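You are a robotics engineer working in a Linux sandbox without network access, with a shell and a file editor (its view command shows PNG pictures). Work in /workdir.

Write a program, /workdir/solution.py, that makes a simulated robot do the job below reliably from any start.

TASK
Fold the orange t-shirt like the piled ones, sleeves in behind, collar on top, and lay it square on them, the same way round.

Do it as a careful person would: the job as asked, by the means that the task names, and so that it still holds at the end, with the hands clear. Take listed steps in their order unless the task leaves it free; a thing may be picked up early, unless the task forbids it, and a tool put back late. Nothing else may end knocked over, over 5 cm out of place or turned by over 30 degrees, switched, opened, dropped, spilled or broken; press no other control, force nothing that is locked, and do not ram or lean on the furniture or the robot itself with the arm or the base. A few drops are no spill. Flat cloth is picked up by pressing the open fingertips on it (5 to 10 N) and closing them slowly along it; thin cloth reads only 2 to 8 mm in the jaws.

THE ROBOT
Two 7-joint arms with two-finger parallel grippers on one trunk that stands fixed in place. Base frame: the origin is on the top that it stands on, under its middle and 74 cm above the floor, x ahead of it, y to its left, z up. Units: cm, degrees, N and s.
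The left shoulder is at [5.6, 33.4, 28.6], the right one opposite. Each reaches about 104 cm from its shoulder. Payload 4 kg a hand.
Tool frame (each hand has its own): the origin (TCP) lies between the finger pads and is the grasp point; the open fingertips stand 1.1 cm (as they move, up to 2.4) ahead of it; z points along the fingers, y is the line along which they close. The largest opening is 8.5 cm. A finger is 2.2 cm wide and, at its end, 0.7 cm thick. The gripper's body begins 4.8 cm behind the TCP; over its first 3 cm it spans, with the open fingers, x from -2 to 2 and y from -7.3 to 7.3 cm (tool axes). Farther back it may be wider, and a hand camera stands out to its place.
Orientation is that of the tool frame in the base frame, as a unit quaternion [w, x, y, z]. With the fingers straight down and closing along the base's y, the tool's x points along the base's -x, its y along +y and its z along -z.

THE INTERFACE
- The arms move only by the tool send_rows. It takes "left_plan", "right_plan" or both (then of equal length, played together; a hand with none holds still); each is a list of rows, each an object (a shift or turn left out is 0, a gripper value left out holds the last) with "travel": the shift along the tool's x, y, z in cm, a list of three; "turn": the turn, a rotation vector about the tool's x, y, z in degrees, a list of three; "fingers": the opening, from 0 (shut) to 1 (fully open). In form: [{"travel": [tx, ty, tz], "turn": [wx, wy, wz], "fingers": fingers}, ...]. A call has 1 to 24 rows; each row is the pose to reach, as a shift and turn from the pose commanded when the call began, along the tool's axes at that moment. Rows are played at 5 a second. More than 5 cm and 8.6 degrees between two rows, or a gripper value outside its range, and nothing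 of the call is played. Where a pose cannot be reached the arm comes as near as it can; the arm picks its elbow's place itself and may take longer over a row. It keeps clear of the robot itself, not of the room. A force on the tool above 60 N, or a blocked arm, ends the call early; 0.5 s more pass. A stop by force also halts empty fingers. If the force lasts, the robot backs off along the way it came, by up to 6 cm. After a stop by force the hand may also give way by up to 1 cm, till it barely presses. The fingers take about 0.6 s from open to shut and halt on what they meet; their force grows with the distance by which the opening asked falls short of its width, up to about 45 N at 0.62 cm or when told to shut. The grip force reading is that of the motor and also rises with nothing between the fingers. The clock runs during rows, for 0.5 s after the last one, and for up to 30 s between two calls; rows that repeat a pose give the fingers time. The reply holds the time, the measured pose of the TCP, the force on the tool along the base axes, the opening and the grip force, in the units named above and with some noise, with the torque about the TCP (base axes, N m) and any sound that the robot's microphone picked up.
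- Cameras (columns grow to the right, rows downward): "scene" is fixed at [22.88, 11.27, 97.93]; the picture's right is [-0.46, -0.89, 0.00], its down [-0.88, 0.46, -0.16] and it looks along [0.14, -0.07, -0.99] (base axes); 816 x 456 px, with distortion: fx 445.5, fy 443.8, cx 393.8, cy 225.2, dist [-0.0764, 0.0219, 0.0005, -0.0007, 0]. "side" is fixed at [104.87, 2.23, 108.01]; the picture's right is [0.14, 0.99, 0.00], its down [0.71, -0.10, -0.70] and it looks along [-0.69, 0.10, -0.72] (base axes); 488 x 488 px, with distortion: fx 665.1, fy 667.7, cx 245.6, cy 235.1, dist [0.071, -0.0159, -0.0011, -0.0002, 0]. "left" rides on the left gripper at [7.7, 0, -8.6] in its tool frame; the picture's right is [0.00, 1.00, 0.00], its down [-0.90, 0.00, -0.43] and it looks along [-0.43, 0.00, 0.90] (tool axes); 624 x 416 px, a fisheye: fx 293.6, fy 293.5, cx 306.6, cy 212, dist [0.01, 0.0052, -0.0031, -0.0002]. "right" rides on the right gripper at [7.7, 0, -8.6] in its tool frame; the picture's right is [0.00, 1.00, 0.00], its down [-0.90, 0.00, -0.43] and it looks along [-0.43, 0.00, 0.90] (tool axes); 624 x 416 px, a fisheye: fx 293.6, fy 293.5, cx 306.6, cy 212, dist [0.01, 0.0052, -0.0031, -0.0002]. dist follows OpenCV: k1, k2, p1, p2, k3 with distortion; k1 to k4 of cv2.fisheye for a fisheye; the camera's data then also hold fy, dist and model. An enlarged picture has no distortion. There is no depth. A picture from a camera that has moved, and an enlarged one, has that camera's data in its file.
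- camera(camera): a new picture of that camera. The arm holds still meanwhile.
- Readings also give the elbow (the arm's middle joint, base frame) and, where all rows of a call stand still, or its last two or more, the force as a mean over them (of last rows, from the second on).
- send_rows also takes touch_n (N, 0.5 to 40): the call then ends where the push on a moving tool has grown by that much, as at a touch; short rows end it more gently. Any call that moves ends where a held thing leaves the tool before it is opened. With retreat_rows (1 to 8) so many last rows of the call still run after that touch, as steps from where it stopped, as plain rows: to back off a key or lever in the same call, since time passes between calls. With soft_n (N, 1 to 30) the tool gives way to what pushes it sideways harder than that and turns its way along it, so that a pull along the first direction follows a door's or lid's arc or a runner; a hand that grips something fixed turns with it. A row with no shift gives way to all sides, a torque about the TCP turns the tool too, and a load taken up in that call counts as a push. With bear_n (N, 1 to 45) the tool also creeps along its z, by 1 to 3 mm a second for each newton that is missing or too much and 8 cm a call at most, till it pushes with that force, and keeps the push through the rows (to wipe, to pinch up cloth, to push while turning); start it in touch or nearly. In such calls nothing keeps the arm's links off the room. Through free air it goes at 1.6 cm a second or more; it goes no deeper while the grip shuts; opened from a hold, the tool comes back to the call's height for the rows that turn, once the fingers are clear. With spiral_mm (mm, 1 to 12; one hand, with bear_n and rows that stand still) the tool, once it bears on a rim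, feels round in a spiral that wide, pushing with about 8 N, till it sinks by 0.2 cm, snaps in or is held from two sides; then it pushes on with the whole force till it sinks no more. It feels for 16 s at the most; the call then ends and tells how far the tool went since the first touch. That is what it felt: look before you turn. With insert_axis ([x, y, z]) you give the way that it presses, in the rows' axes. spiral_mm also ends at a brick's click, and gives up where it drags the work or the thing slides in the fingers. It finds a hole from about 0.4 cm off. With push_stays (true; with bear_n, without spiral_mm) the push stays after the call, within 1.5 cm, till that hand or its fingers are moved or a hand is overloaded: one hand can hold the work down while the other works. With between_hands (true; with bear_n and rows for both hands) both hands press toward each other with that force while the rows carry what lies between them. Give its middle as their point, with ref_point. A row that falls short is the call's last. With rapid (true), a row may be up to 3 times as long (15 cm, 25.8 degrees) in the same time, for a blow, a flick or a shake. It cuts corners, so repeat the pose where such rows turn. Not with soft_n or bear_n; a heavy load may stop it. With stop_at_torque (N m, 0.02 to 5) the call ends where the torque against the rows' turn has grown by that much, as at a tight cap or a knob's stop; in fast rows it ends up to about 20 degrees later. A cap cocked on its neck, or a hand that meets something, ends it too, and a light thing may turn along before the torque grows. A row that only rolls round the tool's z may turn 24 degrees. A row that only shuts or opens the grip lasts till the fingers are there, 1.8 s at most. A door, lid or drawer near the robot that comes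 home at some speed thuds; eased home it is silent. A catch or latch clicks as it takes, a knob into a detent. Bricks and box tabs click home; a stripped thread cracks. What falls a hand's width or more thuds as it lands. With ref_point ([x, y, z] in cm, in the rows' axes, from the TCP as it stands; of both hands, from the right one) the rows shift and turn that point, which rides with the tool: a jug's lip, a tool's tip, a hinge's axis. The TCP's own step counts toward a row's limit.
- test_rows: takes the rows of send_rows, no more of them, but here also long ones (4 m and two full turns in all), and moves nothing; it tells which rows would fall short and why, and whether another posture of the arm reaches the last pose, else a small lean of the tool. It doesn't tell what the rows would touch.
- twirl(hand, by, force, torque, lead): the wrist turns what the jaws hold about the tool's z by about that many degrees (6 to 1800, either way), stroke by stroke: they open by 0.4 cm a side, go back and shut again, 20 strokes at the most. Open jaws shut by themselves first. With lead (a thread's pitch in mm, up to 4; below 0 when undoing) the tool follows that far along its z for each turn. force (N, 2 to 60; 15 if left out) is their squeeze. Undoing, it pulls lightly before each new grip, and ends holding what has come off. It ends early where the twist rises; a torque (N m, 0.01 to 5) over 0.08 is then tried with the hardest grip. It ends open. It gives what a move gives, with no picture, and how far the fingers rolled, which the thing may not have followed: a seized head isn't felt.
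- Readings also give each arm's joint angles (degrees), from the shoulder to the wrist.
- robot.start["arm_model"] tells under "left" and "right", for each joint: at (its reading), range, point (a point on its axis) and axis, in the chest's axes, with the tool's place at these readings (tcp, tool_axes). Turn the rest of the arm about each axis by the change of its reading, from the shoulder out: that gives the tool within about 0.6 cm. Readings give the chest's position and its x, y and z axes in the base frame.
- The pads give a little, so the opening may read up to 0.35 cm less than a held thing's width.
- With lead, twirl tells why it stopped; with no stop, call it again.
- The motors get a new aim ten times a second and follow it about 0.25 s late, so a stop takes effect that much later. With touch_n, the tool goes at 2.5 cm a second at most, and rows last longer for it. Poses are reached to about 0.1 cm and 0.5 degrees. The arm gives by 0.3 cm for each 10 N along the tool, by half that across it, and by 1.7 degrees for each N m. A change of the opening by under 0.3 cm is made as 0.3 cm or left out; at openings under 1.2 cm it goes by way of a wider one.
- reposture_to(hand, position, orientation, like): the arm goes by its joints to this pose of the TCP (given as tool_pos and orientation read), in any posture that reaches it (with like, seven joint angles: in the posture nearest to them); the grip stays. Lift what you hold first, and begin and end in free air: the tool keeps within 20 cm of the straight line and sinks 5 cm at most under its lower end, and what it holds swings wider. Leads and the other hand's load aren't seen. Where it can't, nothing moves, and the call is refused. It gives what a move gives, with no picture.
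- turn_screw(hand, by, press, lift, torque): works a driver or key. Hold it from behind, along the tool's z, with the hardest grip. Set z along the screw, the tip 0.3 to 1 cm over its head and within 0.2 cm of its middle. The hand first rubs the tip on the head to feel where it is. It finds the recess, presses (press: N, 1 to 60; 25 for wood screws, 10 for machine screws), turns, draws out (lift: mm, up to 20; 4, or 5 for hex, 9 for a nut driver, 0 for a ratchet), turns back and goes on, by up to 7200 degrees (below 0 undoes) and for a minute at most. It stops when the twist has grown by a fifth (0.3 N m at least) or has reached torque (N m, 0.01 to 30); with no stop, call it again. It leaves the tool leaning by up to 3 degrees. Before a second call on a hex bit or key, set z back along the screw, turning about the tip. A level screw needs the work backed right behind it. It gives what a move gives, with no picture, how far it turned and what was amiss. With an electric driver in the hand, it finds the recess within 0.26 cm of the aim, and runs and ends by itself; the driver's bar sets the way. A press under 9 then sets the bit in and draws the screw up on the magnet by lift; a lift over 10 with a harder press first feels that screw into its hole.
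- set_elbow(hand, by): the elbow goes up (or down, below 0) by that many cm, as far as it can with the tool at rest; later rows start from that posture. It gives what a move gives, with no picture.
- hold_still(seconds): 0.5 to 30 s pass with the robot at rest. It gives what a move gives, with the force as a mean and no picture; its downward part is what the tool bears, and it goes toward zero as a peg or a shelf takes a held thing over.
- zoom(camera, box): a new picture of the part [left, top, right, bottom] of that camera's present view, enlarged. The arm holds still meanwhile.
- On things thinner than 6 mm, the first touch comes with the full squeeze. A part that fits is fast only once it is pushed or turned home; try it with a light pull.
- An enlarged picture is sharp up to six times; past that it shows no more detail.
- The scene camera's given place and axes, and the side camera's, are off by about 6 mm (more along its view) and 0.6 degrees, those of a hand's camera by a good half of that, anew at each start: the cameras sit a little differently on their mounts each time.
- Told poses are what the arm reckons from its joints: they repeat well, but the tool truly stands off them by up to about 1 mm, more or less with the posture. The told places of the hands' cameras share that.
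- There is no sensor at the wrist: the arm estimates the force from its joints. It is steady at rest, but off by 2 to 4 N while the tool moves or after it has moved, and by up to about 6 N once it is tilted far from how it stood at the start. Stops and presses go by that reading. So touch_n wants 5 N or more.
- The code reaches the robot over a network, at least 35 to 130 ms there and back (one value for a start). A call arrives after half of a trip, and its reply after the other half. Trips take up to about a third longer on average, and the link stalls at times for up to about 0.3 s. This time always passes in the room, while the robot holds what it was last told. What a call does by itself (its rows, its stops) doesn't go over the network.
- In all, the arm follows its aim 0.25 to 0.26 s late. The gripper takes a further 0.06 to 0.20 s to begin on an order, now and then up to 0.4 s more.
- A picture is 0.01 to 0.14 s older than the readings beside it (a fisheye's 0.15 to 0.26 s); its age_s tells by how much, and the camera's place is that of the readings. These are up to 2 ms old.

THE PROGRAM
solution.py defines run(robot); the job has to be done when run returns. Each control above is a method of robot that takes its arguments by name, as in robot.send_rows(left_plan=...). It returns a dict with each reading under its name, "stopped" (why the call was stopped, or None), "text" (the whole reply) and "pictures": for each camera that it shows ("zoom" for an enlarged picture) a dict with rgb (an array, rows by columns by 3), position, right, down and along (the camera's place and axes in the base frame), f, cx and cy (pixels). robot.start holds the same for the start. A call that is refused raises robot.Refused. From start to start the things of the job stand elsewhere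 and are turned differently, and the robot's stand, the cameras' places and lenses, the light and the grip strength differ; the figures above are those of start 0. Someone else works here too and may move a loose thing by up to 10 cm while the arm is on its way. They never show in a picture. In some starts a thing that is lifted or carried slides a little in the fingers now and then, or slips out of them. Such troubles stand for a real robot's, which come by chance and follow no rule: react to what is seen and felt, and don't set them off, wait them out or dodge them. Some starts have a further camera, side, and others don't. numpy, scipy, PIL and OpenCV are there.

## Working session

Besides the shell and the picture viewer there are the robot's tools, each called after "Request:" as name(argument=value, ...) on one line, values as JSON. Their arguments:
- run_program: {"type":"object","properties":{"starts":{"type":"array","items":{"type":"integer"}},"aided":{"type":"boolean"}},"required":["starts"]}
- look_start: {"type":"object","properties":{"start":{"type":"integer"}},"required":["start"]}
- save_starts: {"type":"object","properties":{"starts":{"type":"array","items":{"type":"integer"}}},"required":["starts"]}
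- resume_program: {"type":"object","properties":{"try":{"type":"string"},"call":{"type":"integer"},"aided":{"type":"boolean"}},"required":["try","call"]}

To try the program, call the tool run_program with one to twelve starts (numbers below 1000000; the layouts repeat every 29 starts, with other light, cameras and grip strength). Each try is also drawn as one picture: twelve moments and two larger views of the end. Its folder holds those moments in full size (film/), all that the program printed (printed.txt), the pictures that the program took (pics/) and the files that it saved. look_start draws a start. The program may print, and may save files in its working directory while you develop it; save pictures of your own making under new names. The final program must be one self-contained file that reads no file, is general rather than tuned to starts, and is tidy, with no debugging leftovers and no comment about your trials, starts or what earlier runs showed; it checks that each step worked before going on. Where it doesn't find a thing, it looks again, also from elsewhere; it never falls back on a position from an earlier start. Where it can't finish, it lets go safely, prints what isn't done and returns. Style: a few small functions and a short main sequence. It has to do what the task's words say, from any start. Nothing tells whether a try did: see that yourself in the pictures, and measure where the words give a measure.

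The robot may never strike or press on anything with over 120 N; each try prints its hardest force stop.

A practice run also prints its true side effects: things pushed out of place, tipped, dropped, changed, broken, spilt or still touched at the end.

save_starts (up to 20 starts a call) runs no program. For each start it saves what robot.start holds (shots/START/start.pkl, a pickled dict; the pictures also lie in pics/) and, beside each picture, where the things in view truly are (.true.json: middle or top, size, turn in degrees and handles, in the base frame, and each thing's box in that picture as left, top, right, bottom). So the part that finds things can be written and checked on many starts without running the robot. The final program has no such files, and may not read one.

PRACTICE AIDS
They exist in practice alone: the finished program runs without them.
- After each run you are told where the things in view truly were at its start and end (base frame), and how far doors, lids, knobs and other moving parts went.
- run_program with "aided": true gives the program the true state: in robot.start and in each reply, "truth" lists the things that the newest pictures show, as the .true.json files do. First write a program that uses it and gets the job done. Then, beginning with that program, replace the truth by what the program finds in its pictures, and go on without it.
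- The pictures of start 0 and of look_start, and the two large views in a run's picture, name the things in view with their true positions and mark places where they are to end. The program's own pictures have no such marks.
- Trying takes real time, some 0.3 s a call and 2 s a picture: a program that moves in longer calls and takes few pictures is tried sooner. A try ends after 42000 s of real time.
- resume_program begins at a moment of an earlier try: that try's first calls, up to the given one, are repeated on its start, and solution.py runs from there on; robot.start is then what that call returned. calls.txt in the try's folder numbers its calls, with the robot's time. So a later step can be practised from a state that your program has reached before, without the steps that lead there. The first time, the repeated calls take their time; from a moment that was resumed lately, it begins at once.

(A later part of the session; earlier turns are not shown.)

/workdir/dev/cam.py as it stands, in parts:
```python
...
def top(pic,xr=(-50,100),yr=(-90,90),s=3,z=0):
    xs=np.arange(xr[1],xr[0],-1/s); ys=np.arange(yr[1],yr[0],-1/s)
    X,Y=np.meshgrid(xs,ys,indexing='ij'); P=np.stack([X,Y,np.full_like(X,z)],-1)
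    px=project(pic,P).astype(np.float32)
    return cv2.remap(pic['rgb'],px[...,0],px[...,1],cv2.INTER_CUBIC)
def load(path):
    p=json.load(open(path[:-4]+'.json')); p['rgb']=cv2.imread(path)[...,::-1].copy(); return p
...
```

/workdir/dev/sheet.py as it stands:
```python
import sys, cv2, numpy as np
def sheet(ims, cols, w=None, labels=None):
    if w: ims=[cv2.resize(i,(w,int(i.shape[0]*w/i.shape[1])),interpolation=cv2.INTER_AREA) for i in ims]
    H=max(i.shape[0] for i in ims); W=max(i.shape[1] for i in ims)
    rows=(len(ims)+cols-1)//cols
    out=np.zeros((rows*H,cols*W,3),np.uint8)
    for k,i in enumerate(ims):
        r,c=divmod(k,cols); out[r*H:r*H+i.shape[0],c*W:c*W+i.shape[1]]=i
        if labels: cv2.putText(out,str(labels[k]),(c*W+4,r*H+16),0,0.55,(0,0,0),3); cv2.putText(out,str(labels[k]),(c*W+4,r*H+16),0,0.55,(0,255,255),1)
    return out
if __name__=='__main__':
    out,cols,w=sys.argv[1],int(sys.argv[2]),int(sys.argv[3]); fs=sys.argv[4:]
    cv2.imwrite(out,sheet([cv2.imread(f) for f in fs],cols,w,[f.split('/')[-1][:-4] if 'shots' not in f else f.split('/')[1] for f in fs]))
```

View /workdir/tmp/a.png

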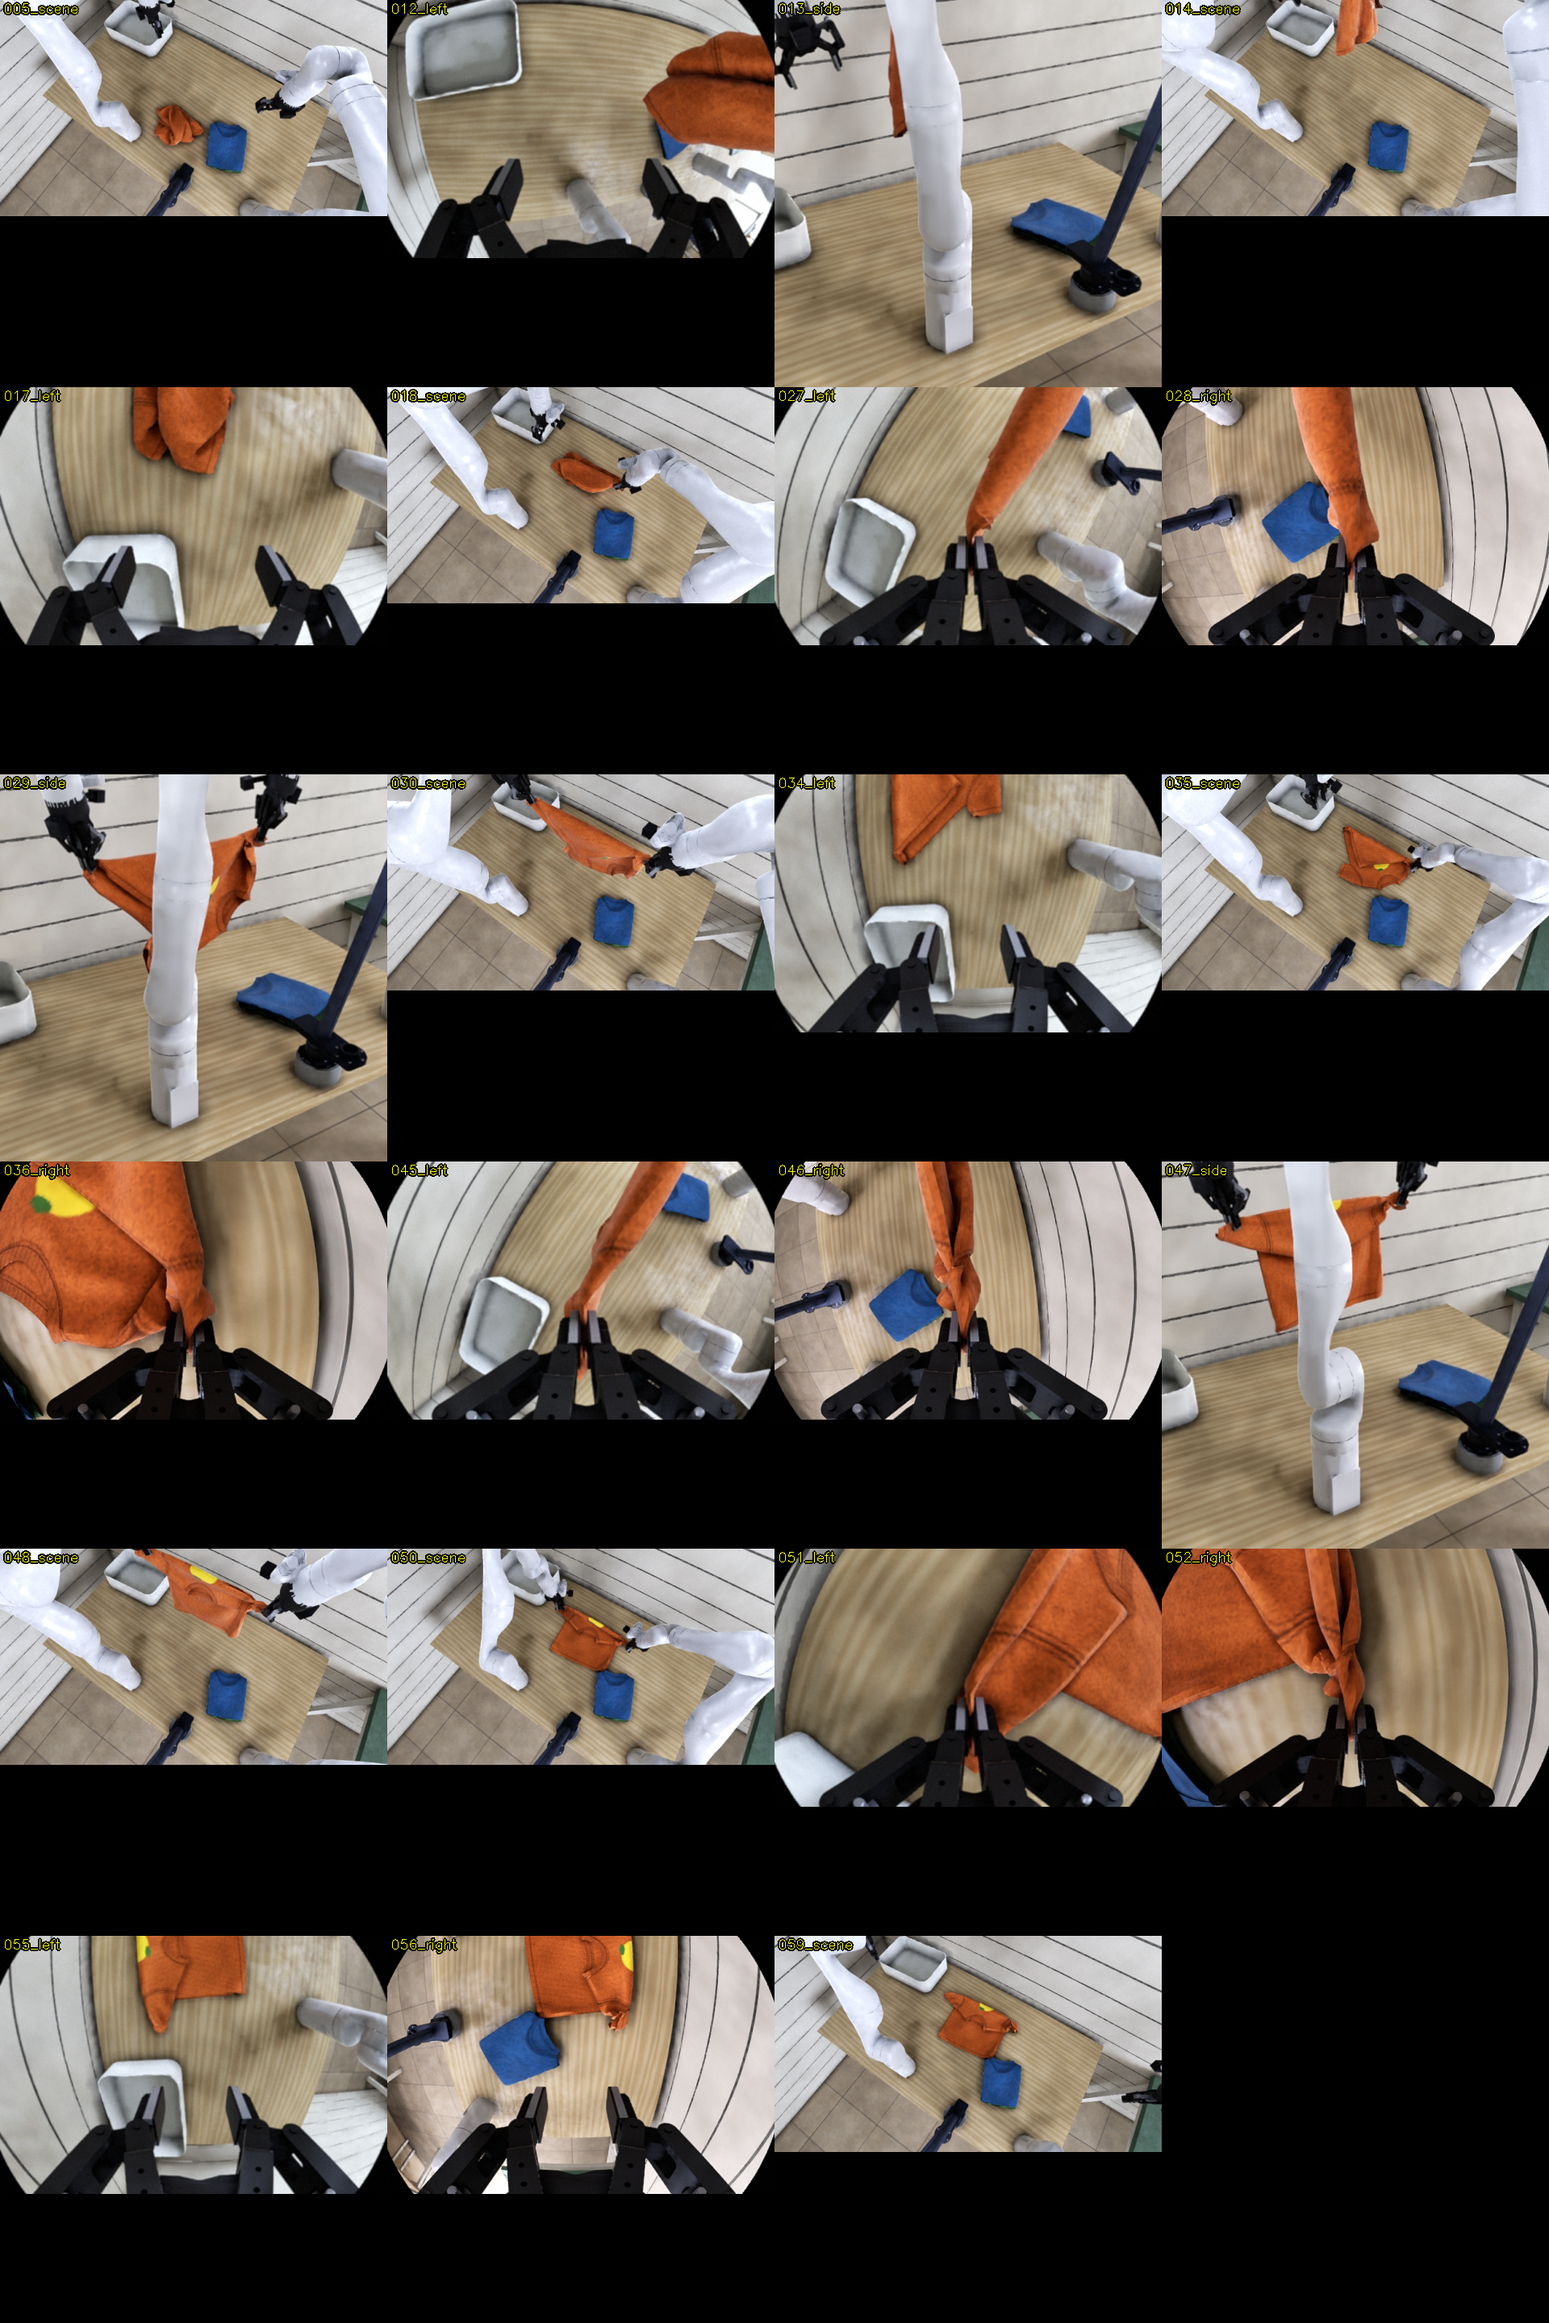

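```bash
cd /workdir; cat > dev/tops.py <<'E'
import sys,glob; sys.path.insert(0,'/workdir/dev')
from cam import *; from sheet import sheet
def grid(a,xr,yr,S,step=10):
    a=a[...,::-1].copy()
    for x in range(int(np.ceil(xr[0]/step))*step,xr[1]+1,step):
        for y in range(int(np.ceil(yr[0]/step))*step,yr[1]+1,step):
            cv2.drawMarker(a,(int((yr[1]-y)*S),int((xr[1]-x)*S)),(0,0,0),0,7,1)
    for x in range(int(np.ceil(xr[0]/step))*step,xr[1]+1,step): cv2.putText(a,str(x),(0,int((xr[1]-x)*S)+4),0,0.35,(255,0,0),1)
    for y in range(int(np.ceil(yr[0]/step))*step,yr[1]+1,step): cv2.putText(a,str(y),(int((yr[1]-y)*S)-6,a.shape[0]-3),0,0.35,(255,0,0),1)
    return a
if __name__=='__main__':
    out,cols,S=sys.argv[1],int(sys.argv[2]),float(sys.argv[3]); xr=tuple(map(int,sys.argv[4].split(','))); yr=tuple(map(int,sys.argv[5].split(',')))
    fs=sys.argv[6:]
    cv2.imwrite(out,sheet([grid(top(load(f),xr,yr,S,0.5),xr,yr,S) for f in fs],cols,None,[f.split('/')[1].split('start')[-1]+' '+f.split('/')[-1][:-4] for f in fs]))
E
for r in 9 38 67 96 125 154; do echo $r $(ls runs/008_start$r/pics/*.png | xargs -n1 basename | tail -n +5| sed 's/.png//'); done
python3 dev/tops.py tmp/a.png 3 9 15,68 -12,48 $(for r in 9 38 67 96 125 154; do ls runs/008_start$r/pics/*scene.png | tail -1; done)
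for r in 96 125 154 38; do echo == $r; grep -v "^       [lr]" runs/008_start$r/log.txt | sed 's/ hull.*//' | grep -v SHORT | grep -v " cam " | awk '!/TRUTH/ {print; t=0} /TRUTH/ {if(!t)print; t=1}' | grep -v " go[0-9]* t\| home" | cut -c1-170; done
```

```text
9 005_scene 012_left 013_side 014_scene 017_left 018_scene 027_left 028_right 029_side 030_scene 034_left 035_scene 036_right 045_left 046_right 047_side 048_scene 050_scene 051_left 052_right 055_left 056_right 059_scene
38 005_scene 011_left 012_side 013_scene 015_left 016_scene 026_left 027_right 028_side 029_scene 033_left 034_scene 035_right 044_left 045_right 046_side 047_scene 049_scene 050_left 051_right 055_left 056_right 058_scene
67 005_scene 011_left 012_side 013_scene 016_left 017_scene 026_left 027_right 028_side 029_scene 033_left 034_scene 035_right 044_left 045_right 046_side 047_scene 049_scene 050_left 051_right 054_left 055_right 058_scene
96 005_scene 011_left 012_side 013_scene 015_left 017_scene 026_right 027_side 028_scene 032_right 033_scene 043_left 044_right 045_side 046_scene 048_scene 049_left 050_right 053_left 054_right 057_scene
125 005_scene 011_left 012_side 013_scene 015_left 016_scene 025_right 026_side 027_scene 031_right 032_scene 040_left 041_right 042_side 044_scene 046_scene 047_left 048_right 052_left 053_right 055_scene
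154 005_scene 011_left 012_side 013_scene 017_left 018_right 019_scene 025_scene 034_left 035_right 036_side 037_scene 039_scene 040_left 041_right 045_left 046_right 048_scene
== 96
('hem', 'tan', True)
   TRUTH own [[21.9, 14.4, 0.1], [21.1, 21.0, 0.1], [20.5, 25.2, 0.5], [23.6, 6.4, 0.1]] neck [25.1, 26.3, 0.1] open 0.24 top 7.3
PINCH right [25.10195271  5.40836029] 114.09201952899033 tan
   TRUTH own [[45.0, 15.4, 44.3], [39.3, 26.9, 29.6], [44.5, 25.9, 32.5], [43.9, 20.2, 70.0]] neck [47.8, 18.4, 53.6] open 0.12 top 72.2
HANG 40.5
   TRUTH own [[44.1, 12.4, 0.3], [36.2, 34.0, 0.2], [49.9, 33.6, 1.6], [43.0, -0.5, 13.2]] neck [44.5, 11.2, 0.5] open 0.33 top 16.8
PINCH left [36.52251629 31.82376857] -81.57015497312504 tan
   TRUTH own [[38.9, 15.2, 47.7], [42.3, 16.3, 67.7], [38.5, 19.6, 35.8], [53.1, 18.7, 25.3]] neck [46.1, 14.5, 29.0] open 0.13 top 70.5
HANG 44.8
   TRUTH own [[37.0, 22.6, 0.6], [44.3, 44.1, 3.3], [44.9, 18.0, 0.1], [52.6, 7.5, 0.1]] neck [45.6, 7.0, 2.1] open 0.34 top 5.8
PINCH right [39.19901067 22.53402968] -1.718358001655453 tan
STRETCH 28.530280405211585
   TRUTH own [[39.0, 1.2, 47.3], [37.8, 31.0, 47.4], [37.9, 32.8, 14.7], [37.3, 1.9, 20.5]] neck [42.6, 13.1, 10.7] open 0.16 top 50.3
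LEN 35.37
   TRUTH own [[57.4, 1.2, 0.4], [56.2, 31.2, 2.0], [27.4, 30.6, 1.8], [34.9, 5.2, 4.3]] neck [30.9, 12.8, 0.2] open 0.64 top 4.9
   TRUTH own [[56.0, 1.9, 1.1], [56.4, 30.0, 3.2], [27.4, 30.6, 1.8], [34.9, 5.2, 4.3]] neck [30.9, 12.8, 0.2] open 0.65 top 4.9
   TRUTH own [[56.0, 1.9, 1.1], [56.4, 30.0, 3.2], [27.4, 30.6, 1.8], [34.9, 5.2, 4.3]] neck [30.9, 12.8, 0.2] open 0.65 top 4.9
== 125
('hem', 'rad', False)
   TRUTH own [[21.9, 14.4, 0.1], [21.1, 21.0, 0.1], [20.5, 25.2, 0.5], [23.6, 6.4, 0.1]] neck [25.1, 26.3, 0.1] open 0.24 top 7.3
PINCH right [25.10195271  5.40836029] 24.092019528990335 rad
   TRUTH own [[42.0, 13.3, 41.7], [39.5, 19.3, 26.5], [39.9, 22.6, 27.8], [43.1, 19.6, 67.6]] neck [44.1, 26.6, 49.8] open 0.12 top 71.1
HANG 43.6
   TRUTH own [[39.8, 7.9, 0.1], [40.1, 25.2, 0.2], [40.6, 28.7, 0.1], [41.9, -2.4, 15.8]] neck [42.2, 14.3, 1.8] open 0.32 top 18.8
PINCH left [40.2588058  23.00573914] 4.139464775149911 rad
   TRUTH own [[49.5, 18.0, 46.4], [44.8, 16.4, 61.4], [46.8, 18.4, 63.6], [40.6, 8.9, 33.5]] neck [41.7, 22.6, 53.0] open 0.13 top 71.4
HANG 36.6
   TRUTH own [[53.0, 27.6, 0.4], [45.4, 38.4, 2.4], [47.8, 41.4, 0.1], [35.4, 13.9, 0.1]] neck [42.3, 36.8, 0.2] open 0.32 top 5.2
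PINCH right [51.04167393 28.60247644] 62.89187712919824 rad
STRETCH 21.692222108396365
   TRUTH own [[40.0, 6.1, 47.2], [40.3, 18.0, 44.3], [44.5, 24.5, 42.6], [34.5, 8.3, 19.5]] neck [38.3, 26.7, 32.1] open 0.17 top 51.0
LEN 30.57
   TRUTH own [[53.9, 5.9, 0.6], [52.5, 18.0, 0.6], [56.3, 23.6, 0.1], [25.9, 6.3, 2.0]] neck [38.3, 28.0, 0.9] open 0.5 top 4.4
   TRUTH own [[54.9, 5.6, 0.5], [52.2, 17.4, 0.8], [56.6, 22.5, 0.1], [25.9, 6.2, 2.0]] neck [38.5, 27.9, 0.9] open 0.52 top 3.9
   TRUTH own [[54.9, 5.6, 0.5], [52.2, 17.4, 0.8], [56.6, 22.5, 0.1], [25.9, 6.2, 2.0]] neck [38.5, 27.9, 0.9] open 0.52 top 3.9
== 154
('collar', 'tan', True)
   TRUTH own [[21.9, 14.4, 0.1], [21.1, 21.0, 0.1], [20.5, 25.2, 0.5], [23.6, 6.4, 0.1]] neck [25.1, 26.3, 0.1] open 0.24 top 7.3
PINCH right [26.56353283 22.73369808] 49.23639479905886 tan
   TRUTH own [[43.8, 12.7, 33.4], [40.3, 19.9, 32.4], [45.1, 24.1, 46.0], [48.2, 19.7, 50.9]] neck [44.7, 21.1, 70.5] open 0.11 top 70.6
HANG 37.6
   TRUTH own [[33.6, 10.4, 0.2], [29.8, 18.9, 0.2], [41.0, 21.3, 0.1], [48.4, 14.8, 0.1]] neck [63.7, 22.0, 0.2] open 0.34 top 5.2
PINCH left [43.19895473 21.36780918] 1.7662704860090308 tan
   TRUTH own [[32.7, 20.9, 0.2], [34.4, 31.2, 0.2], [40.9, 30.3, 5.8], [48.0, 15.0, 0.1]] neck [62.3, 25.7, 0.3] open 0.38 top 8.6
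PINCH right [49.76147706 16.31802829] 36.805736665369785 tan
STRETCH 27.65709673845033
   TRUTH own [[34.5, 12.9, 32.9], [37.4, 33.8, 35.6], [40.9, 30.1, 47.4], [38.3, 0.8, 46.7]] neck [44.2, 13.2, 37.8] open 0.2 top 51.4
LEN 18.630000000000003
   TRUTH own [[25.0, 11.9, 1.2], [28.6, 37.1, 0.5], [42.4, 30.8, 0.1], [39.7, 0.1, 0.5]] neck [34.6, 13.8, 0.5] open 0.34 top 4.3
   TRUTH own [[21.4, 8.0, 0.9], [35.6, 32.1, 0.9], [45.9, 24.6, 0.4], [39.0, -2.8, 1.7]] neck [33.6, 10.2, 0.2] open 0.38 top 5.3
   TRUTH own [[21.4, 8.0, 0.9], [35.6, 32.1, 0.9], [45.9, 24.6, 0.4], [39.0, -2.8, 1.7]] neck [33.6, 10.2, 0.2] open 0.38 top 5.3
== 38
('sleeves', 'rad', True)
   TRUTH own [[21.9, 14.4, 0.1], [21.1, 21.0, 0.1], [20.5, 25.2, 0.5], [23.6, 6.4, 0.1]] neck [25.1, 26.3, 0.1] open 0.24 top 7.3
PINCH right [25.10195271  5.40836029] 24.092019528990335 rad
   TRUTH own [[43.6, 13.4, 41.2], [43.2, 21.1, 25.7], [43.9, 24.0, 26.8], [43.1, 19.7, 67.5]] neck [46.1, 27.1, 49.2] open 0.12 top 71.0
HANG 44.4
   TRUTH own [[40.5, 6.6, 0.2], [38.6, 25.2, 0.2], [39.8, 28.8, 0.1], [41.9, -2.4, 16.6]] neck [42.3, 13.5, 1.3] open 0.31 top 19.4
PINCH left [38.87683787 23.0174875 ] 7.229001315519469 rad
STRETCH 37.61062216980729
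   TRUTH own [[34.1, 18.0, 23.9], [35.7, 30.6, 36.4], [38.2, 32.1, 37.3], [35.5, -2.8, 41.7]] neck [38.1, 21.6, 44.3] open 0.18 top 46.6
DEPTH 21.1
   TRUTH own [[27.7, 16.1, 0.2], [42.8, 26.4, 0.1], [44.7, 29.2, 0.1], [46.5, -3.5, 0.1]] neck [49.0, 18.3, 2.4] open 0.37 top 4.6
PINCH left [44.7 27. ] 3.375077994860476e-14 rad
STRETCH 36.81043466192705
   TRUTH own [[39.5, 21.8, 30.0], [41.5, 32.9, 45.1], [43.3, 31.8, 46.1], [40.5, -0.4, 46.7]] neck [42.4, 24.8, 50.1] open 0.16 top 53.3
LEN 20.14
   TRUTH own [[26.5, 22.2, 0.2], [43.1, 32.9, 0.5], [46.7, 31.8, 0.1], [43.2, -0.8, 0.1]] neck [45.5, 24.7, 3.8] open 0.34 top 6.9
   TRUTH own [[26.8, 22.1, 0.2], [43.1, 32.1, 1.2], [47.3, 31.9, 0.1], [43.8, 1.2, 0.3]] neck [46.2, 25.1, 3.4] open 0.36 top 5.7
   TRUTH own [[26.8, 22.1, 0.2], [43.1, 32.1, 1.2], [47.3, 31.9, 0.1], [43.8, 1.2, 0.3]] neck [46.2, 25.1, 3.4] open 0.36 top 5.7
```

View /workdir/tmp/a.png

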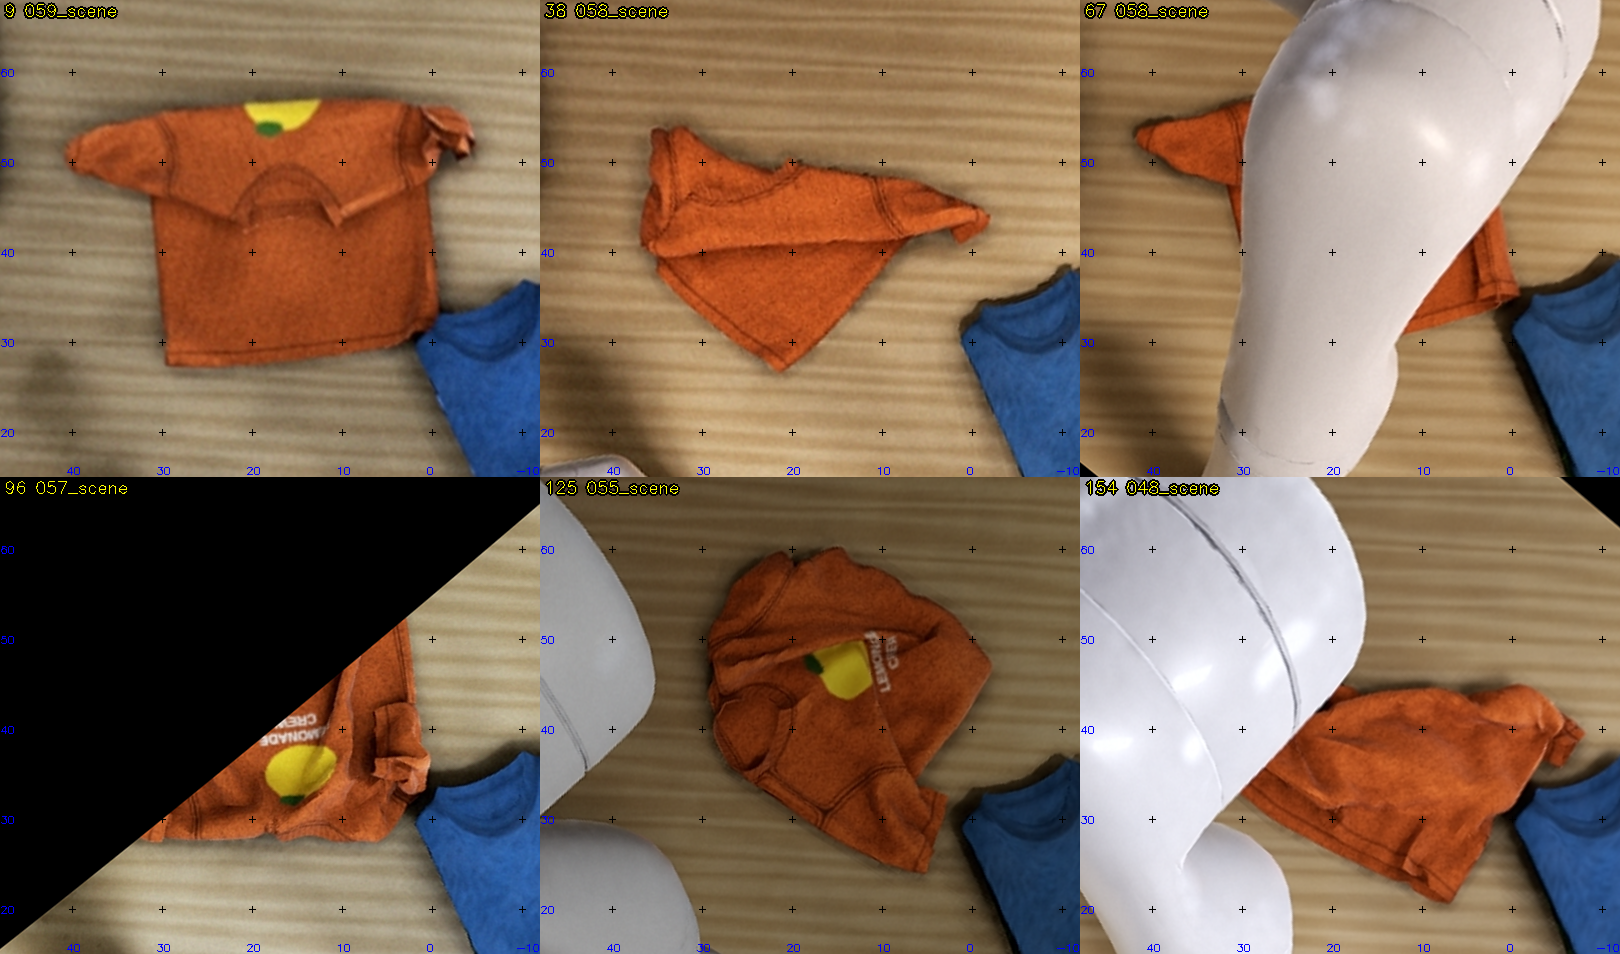

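```bash
cd /workdir; python3 dev/tops.py tmp/a.png 3 12 22,66 -8,44 runs/008_start9/pics/{056_right,035_scene}.png runs/008_start96/pics/{054_right,053_left,032_right}.png runs/008_start125/pics/053_right.png runs/008_start67/pics/{055_right,034_scene}.png runs/008_start154/pics/019_scene.png
python3 dev/sheet.py tmp/b.png 4 420 runs/008_start96/pics/{026_right,027_side,028_scene,045_side,046_scene,015_left}.png runs/008_start67/pics/{016_left,028_side}.png runs/008_start154/pics/{011_left,012_side}.png runs/008_start38/pics/{015_left,016_scene}.png
```

```text
(no output)
```

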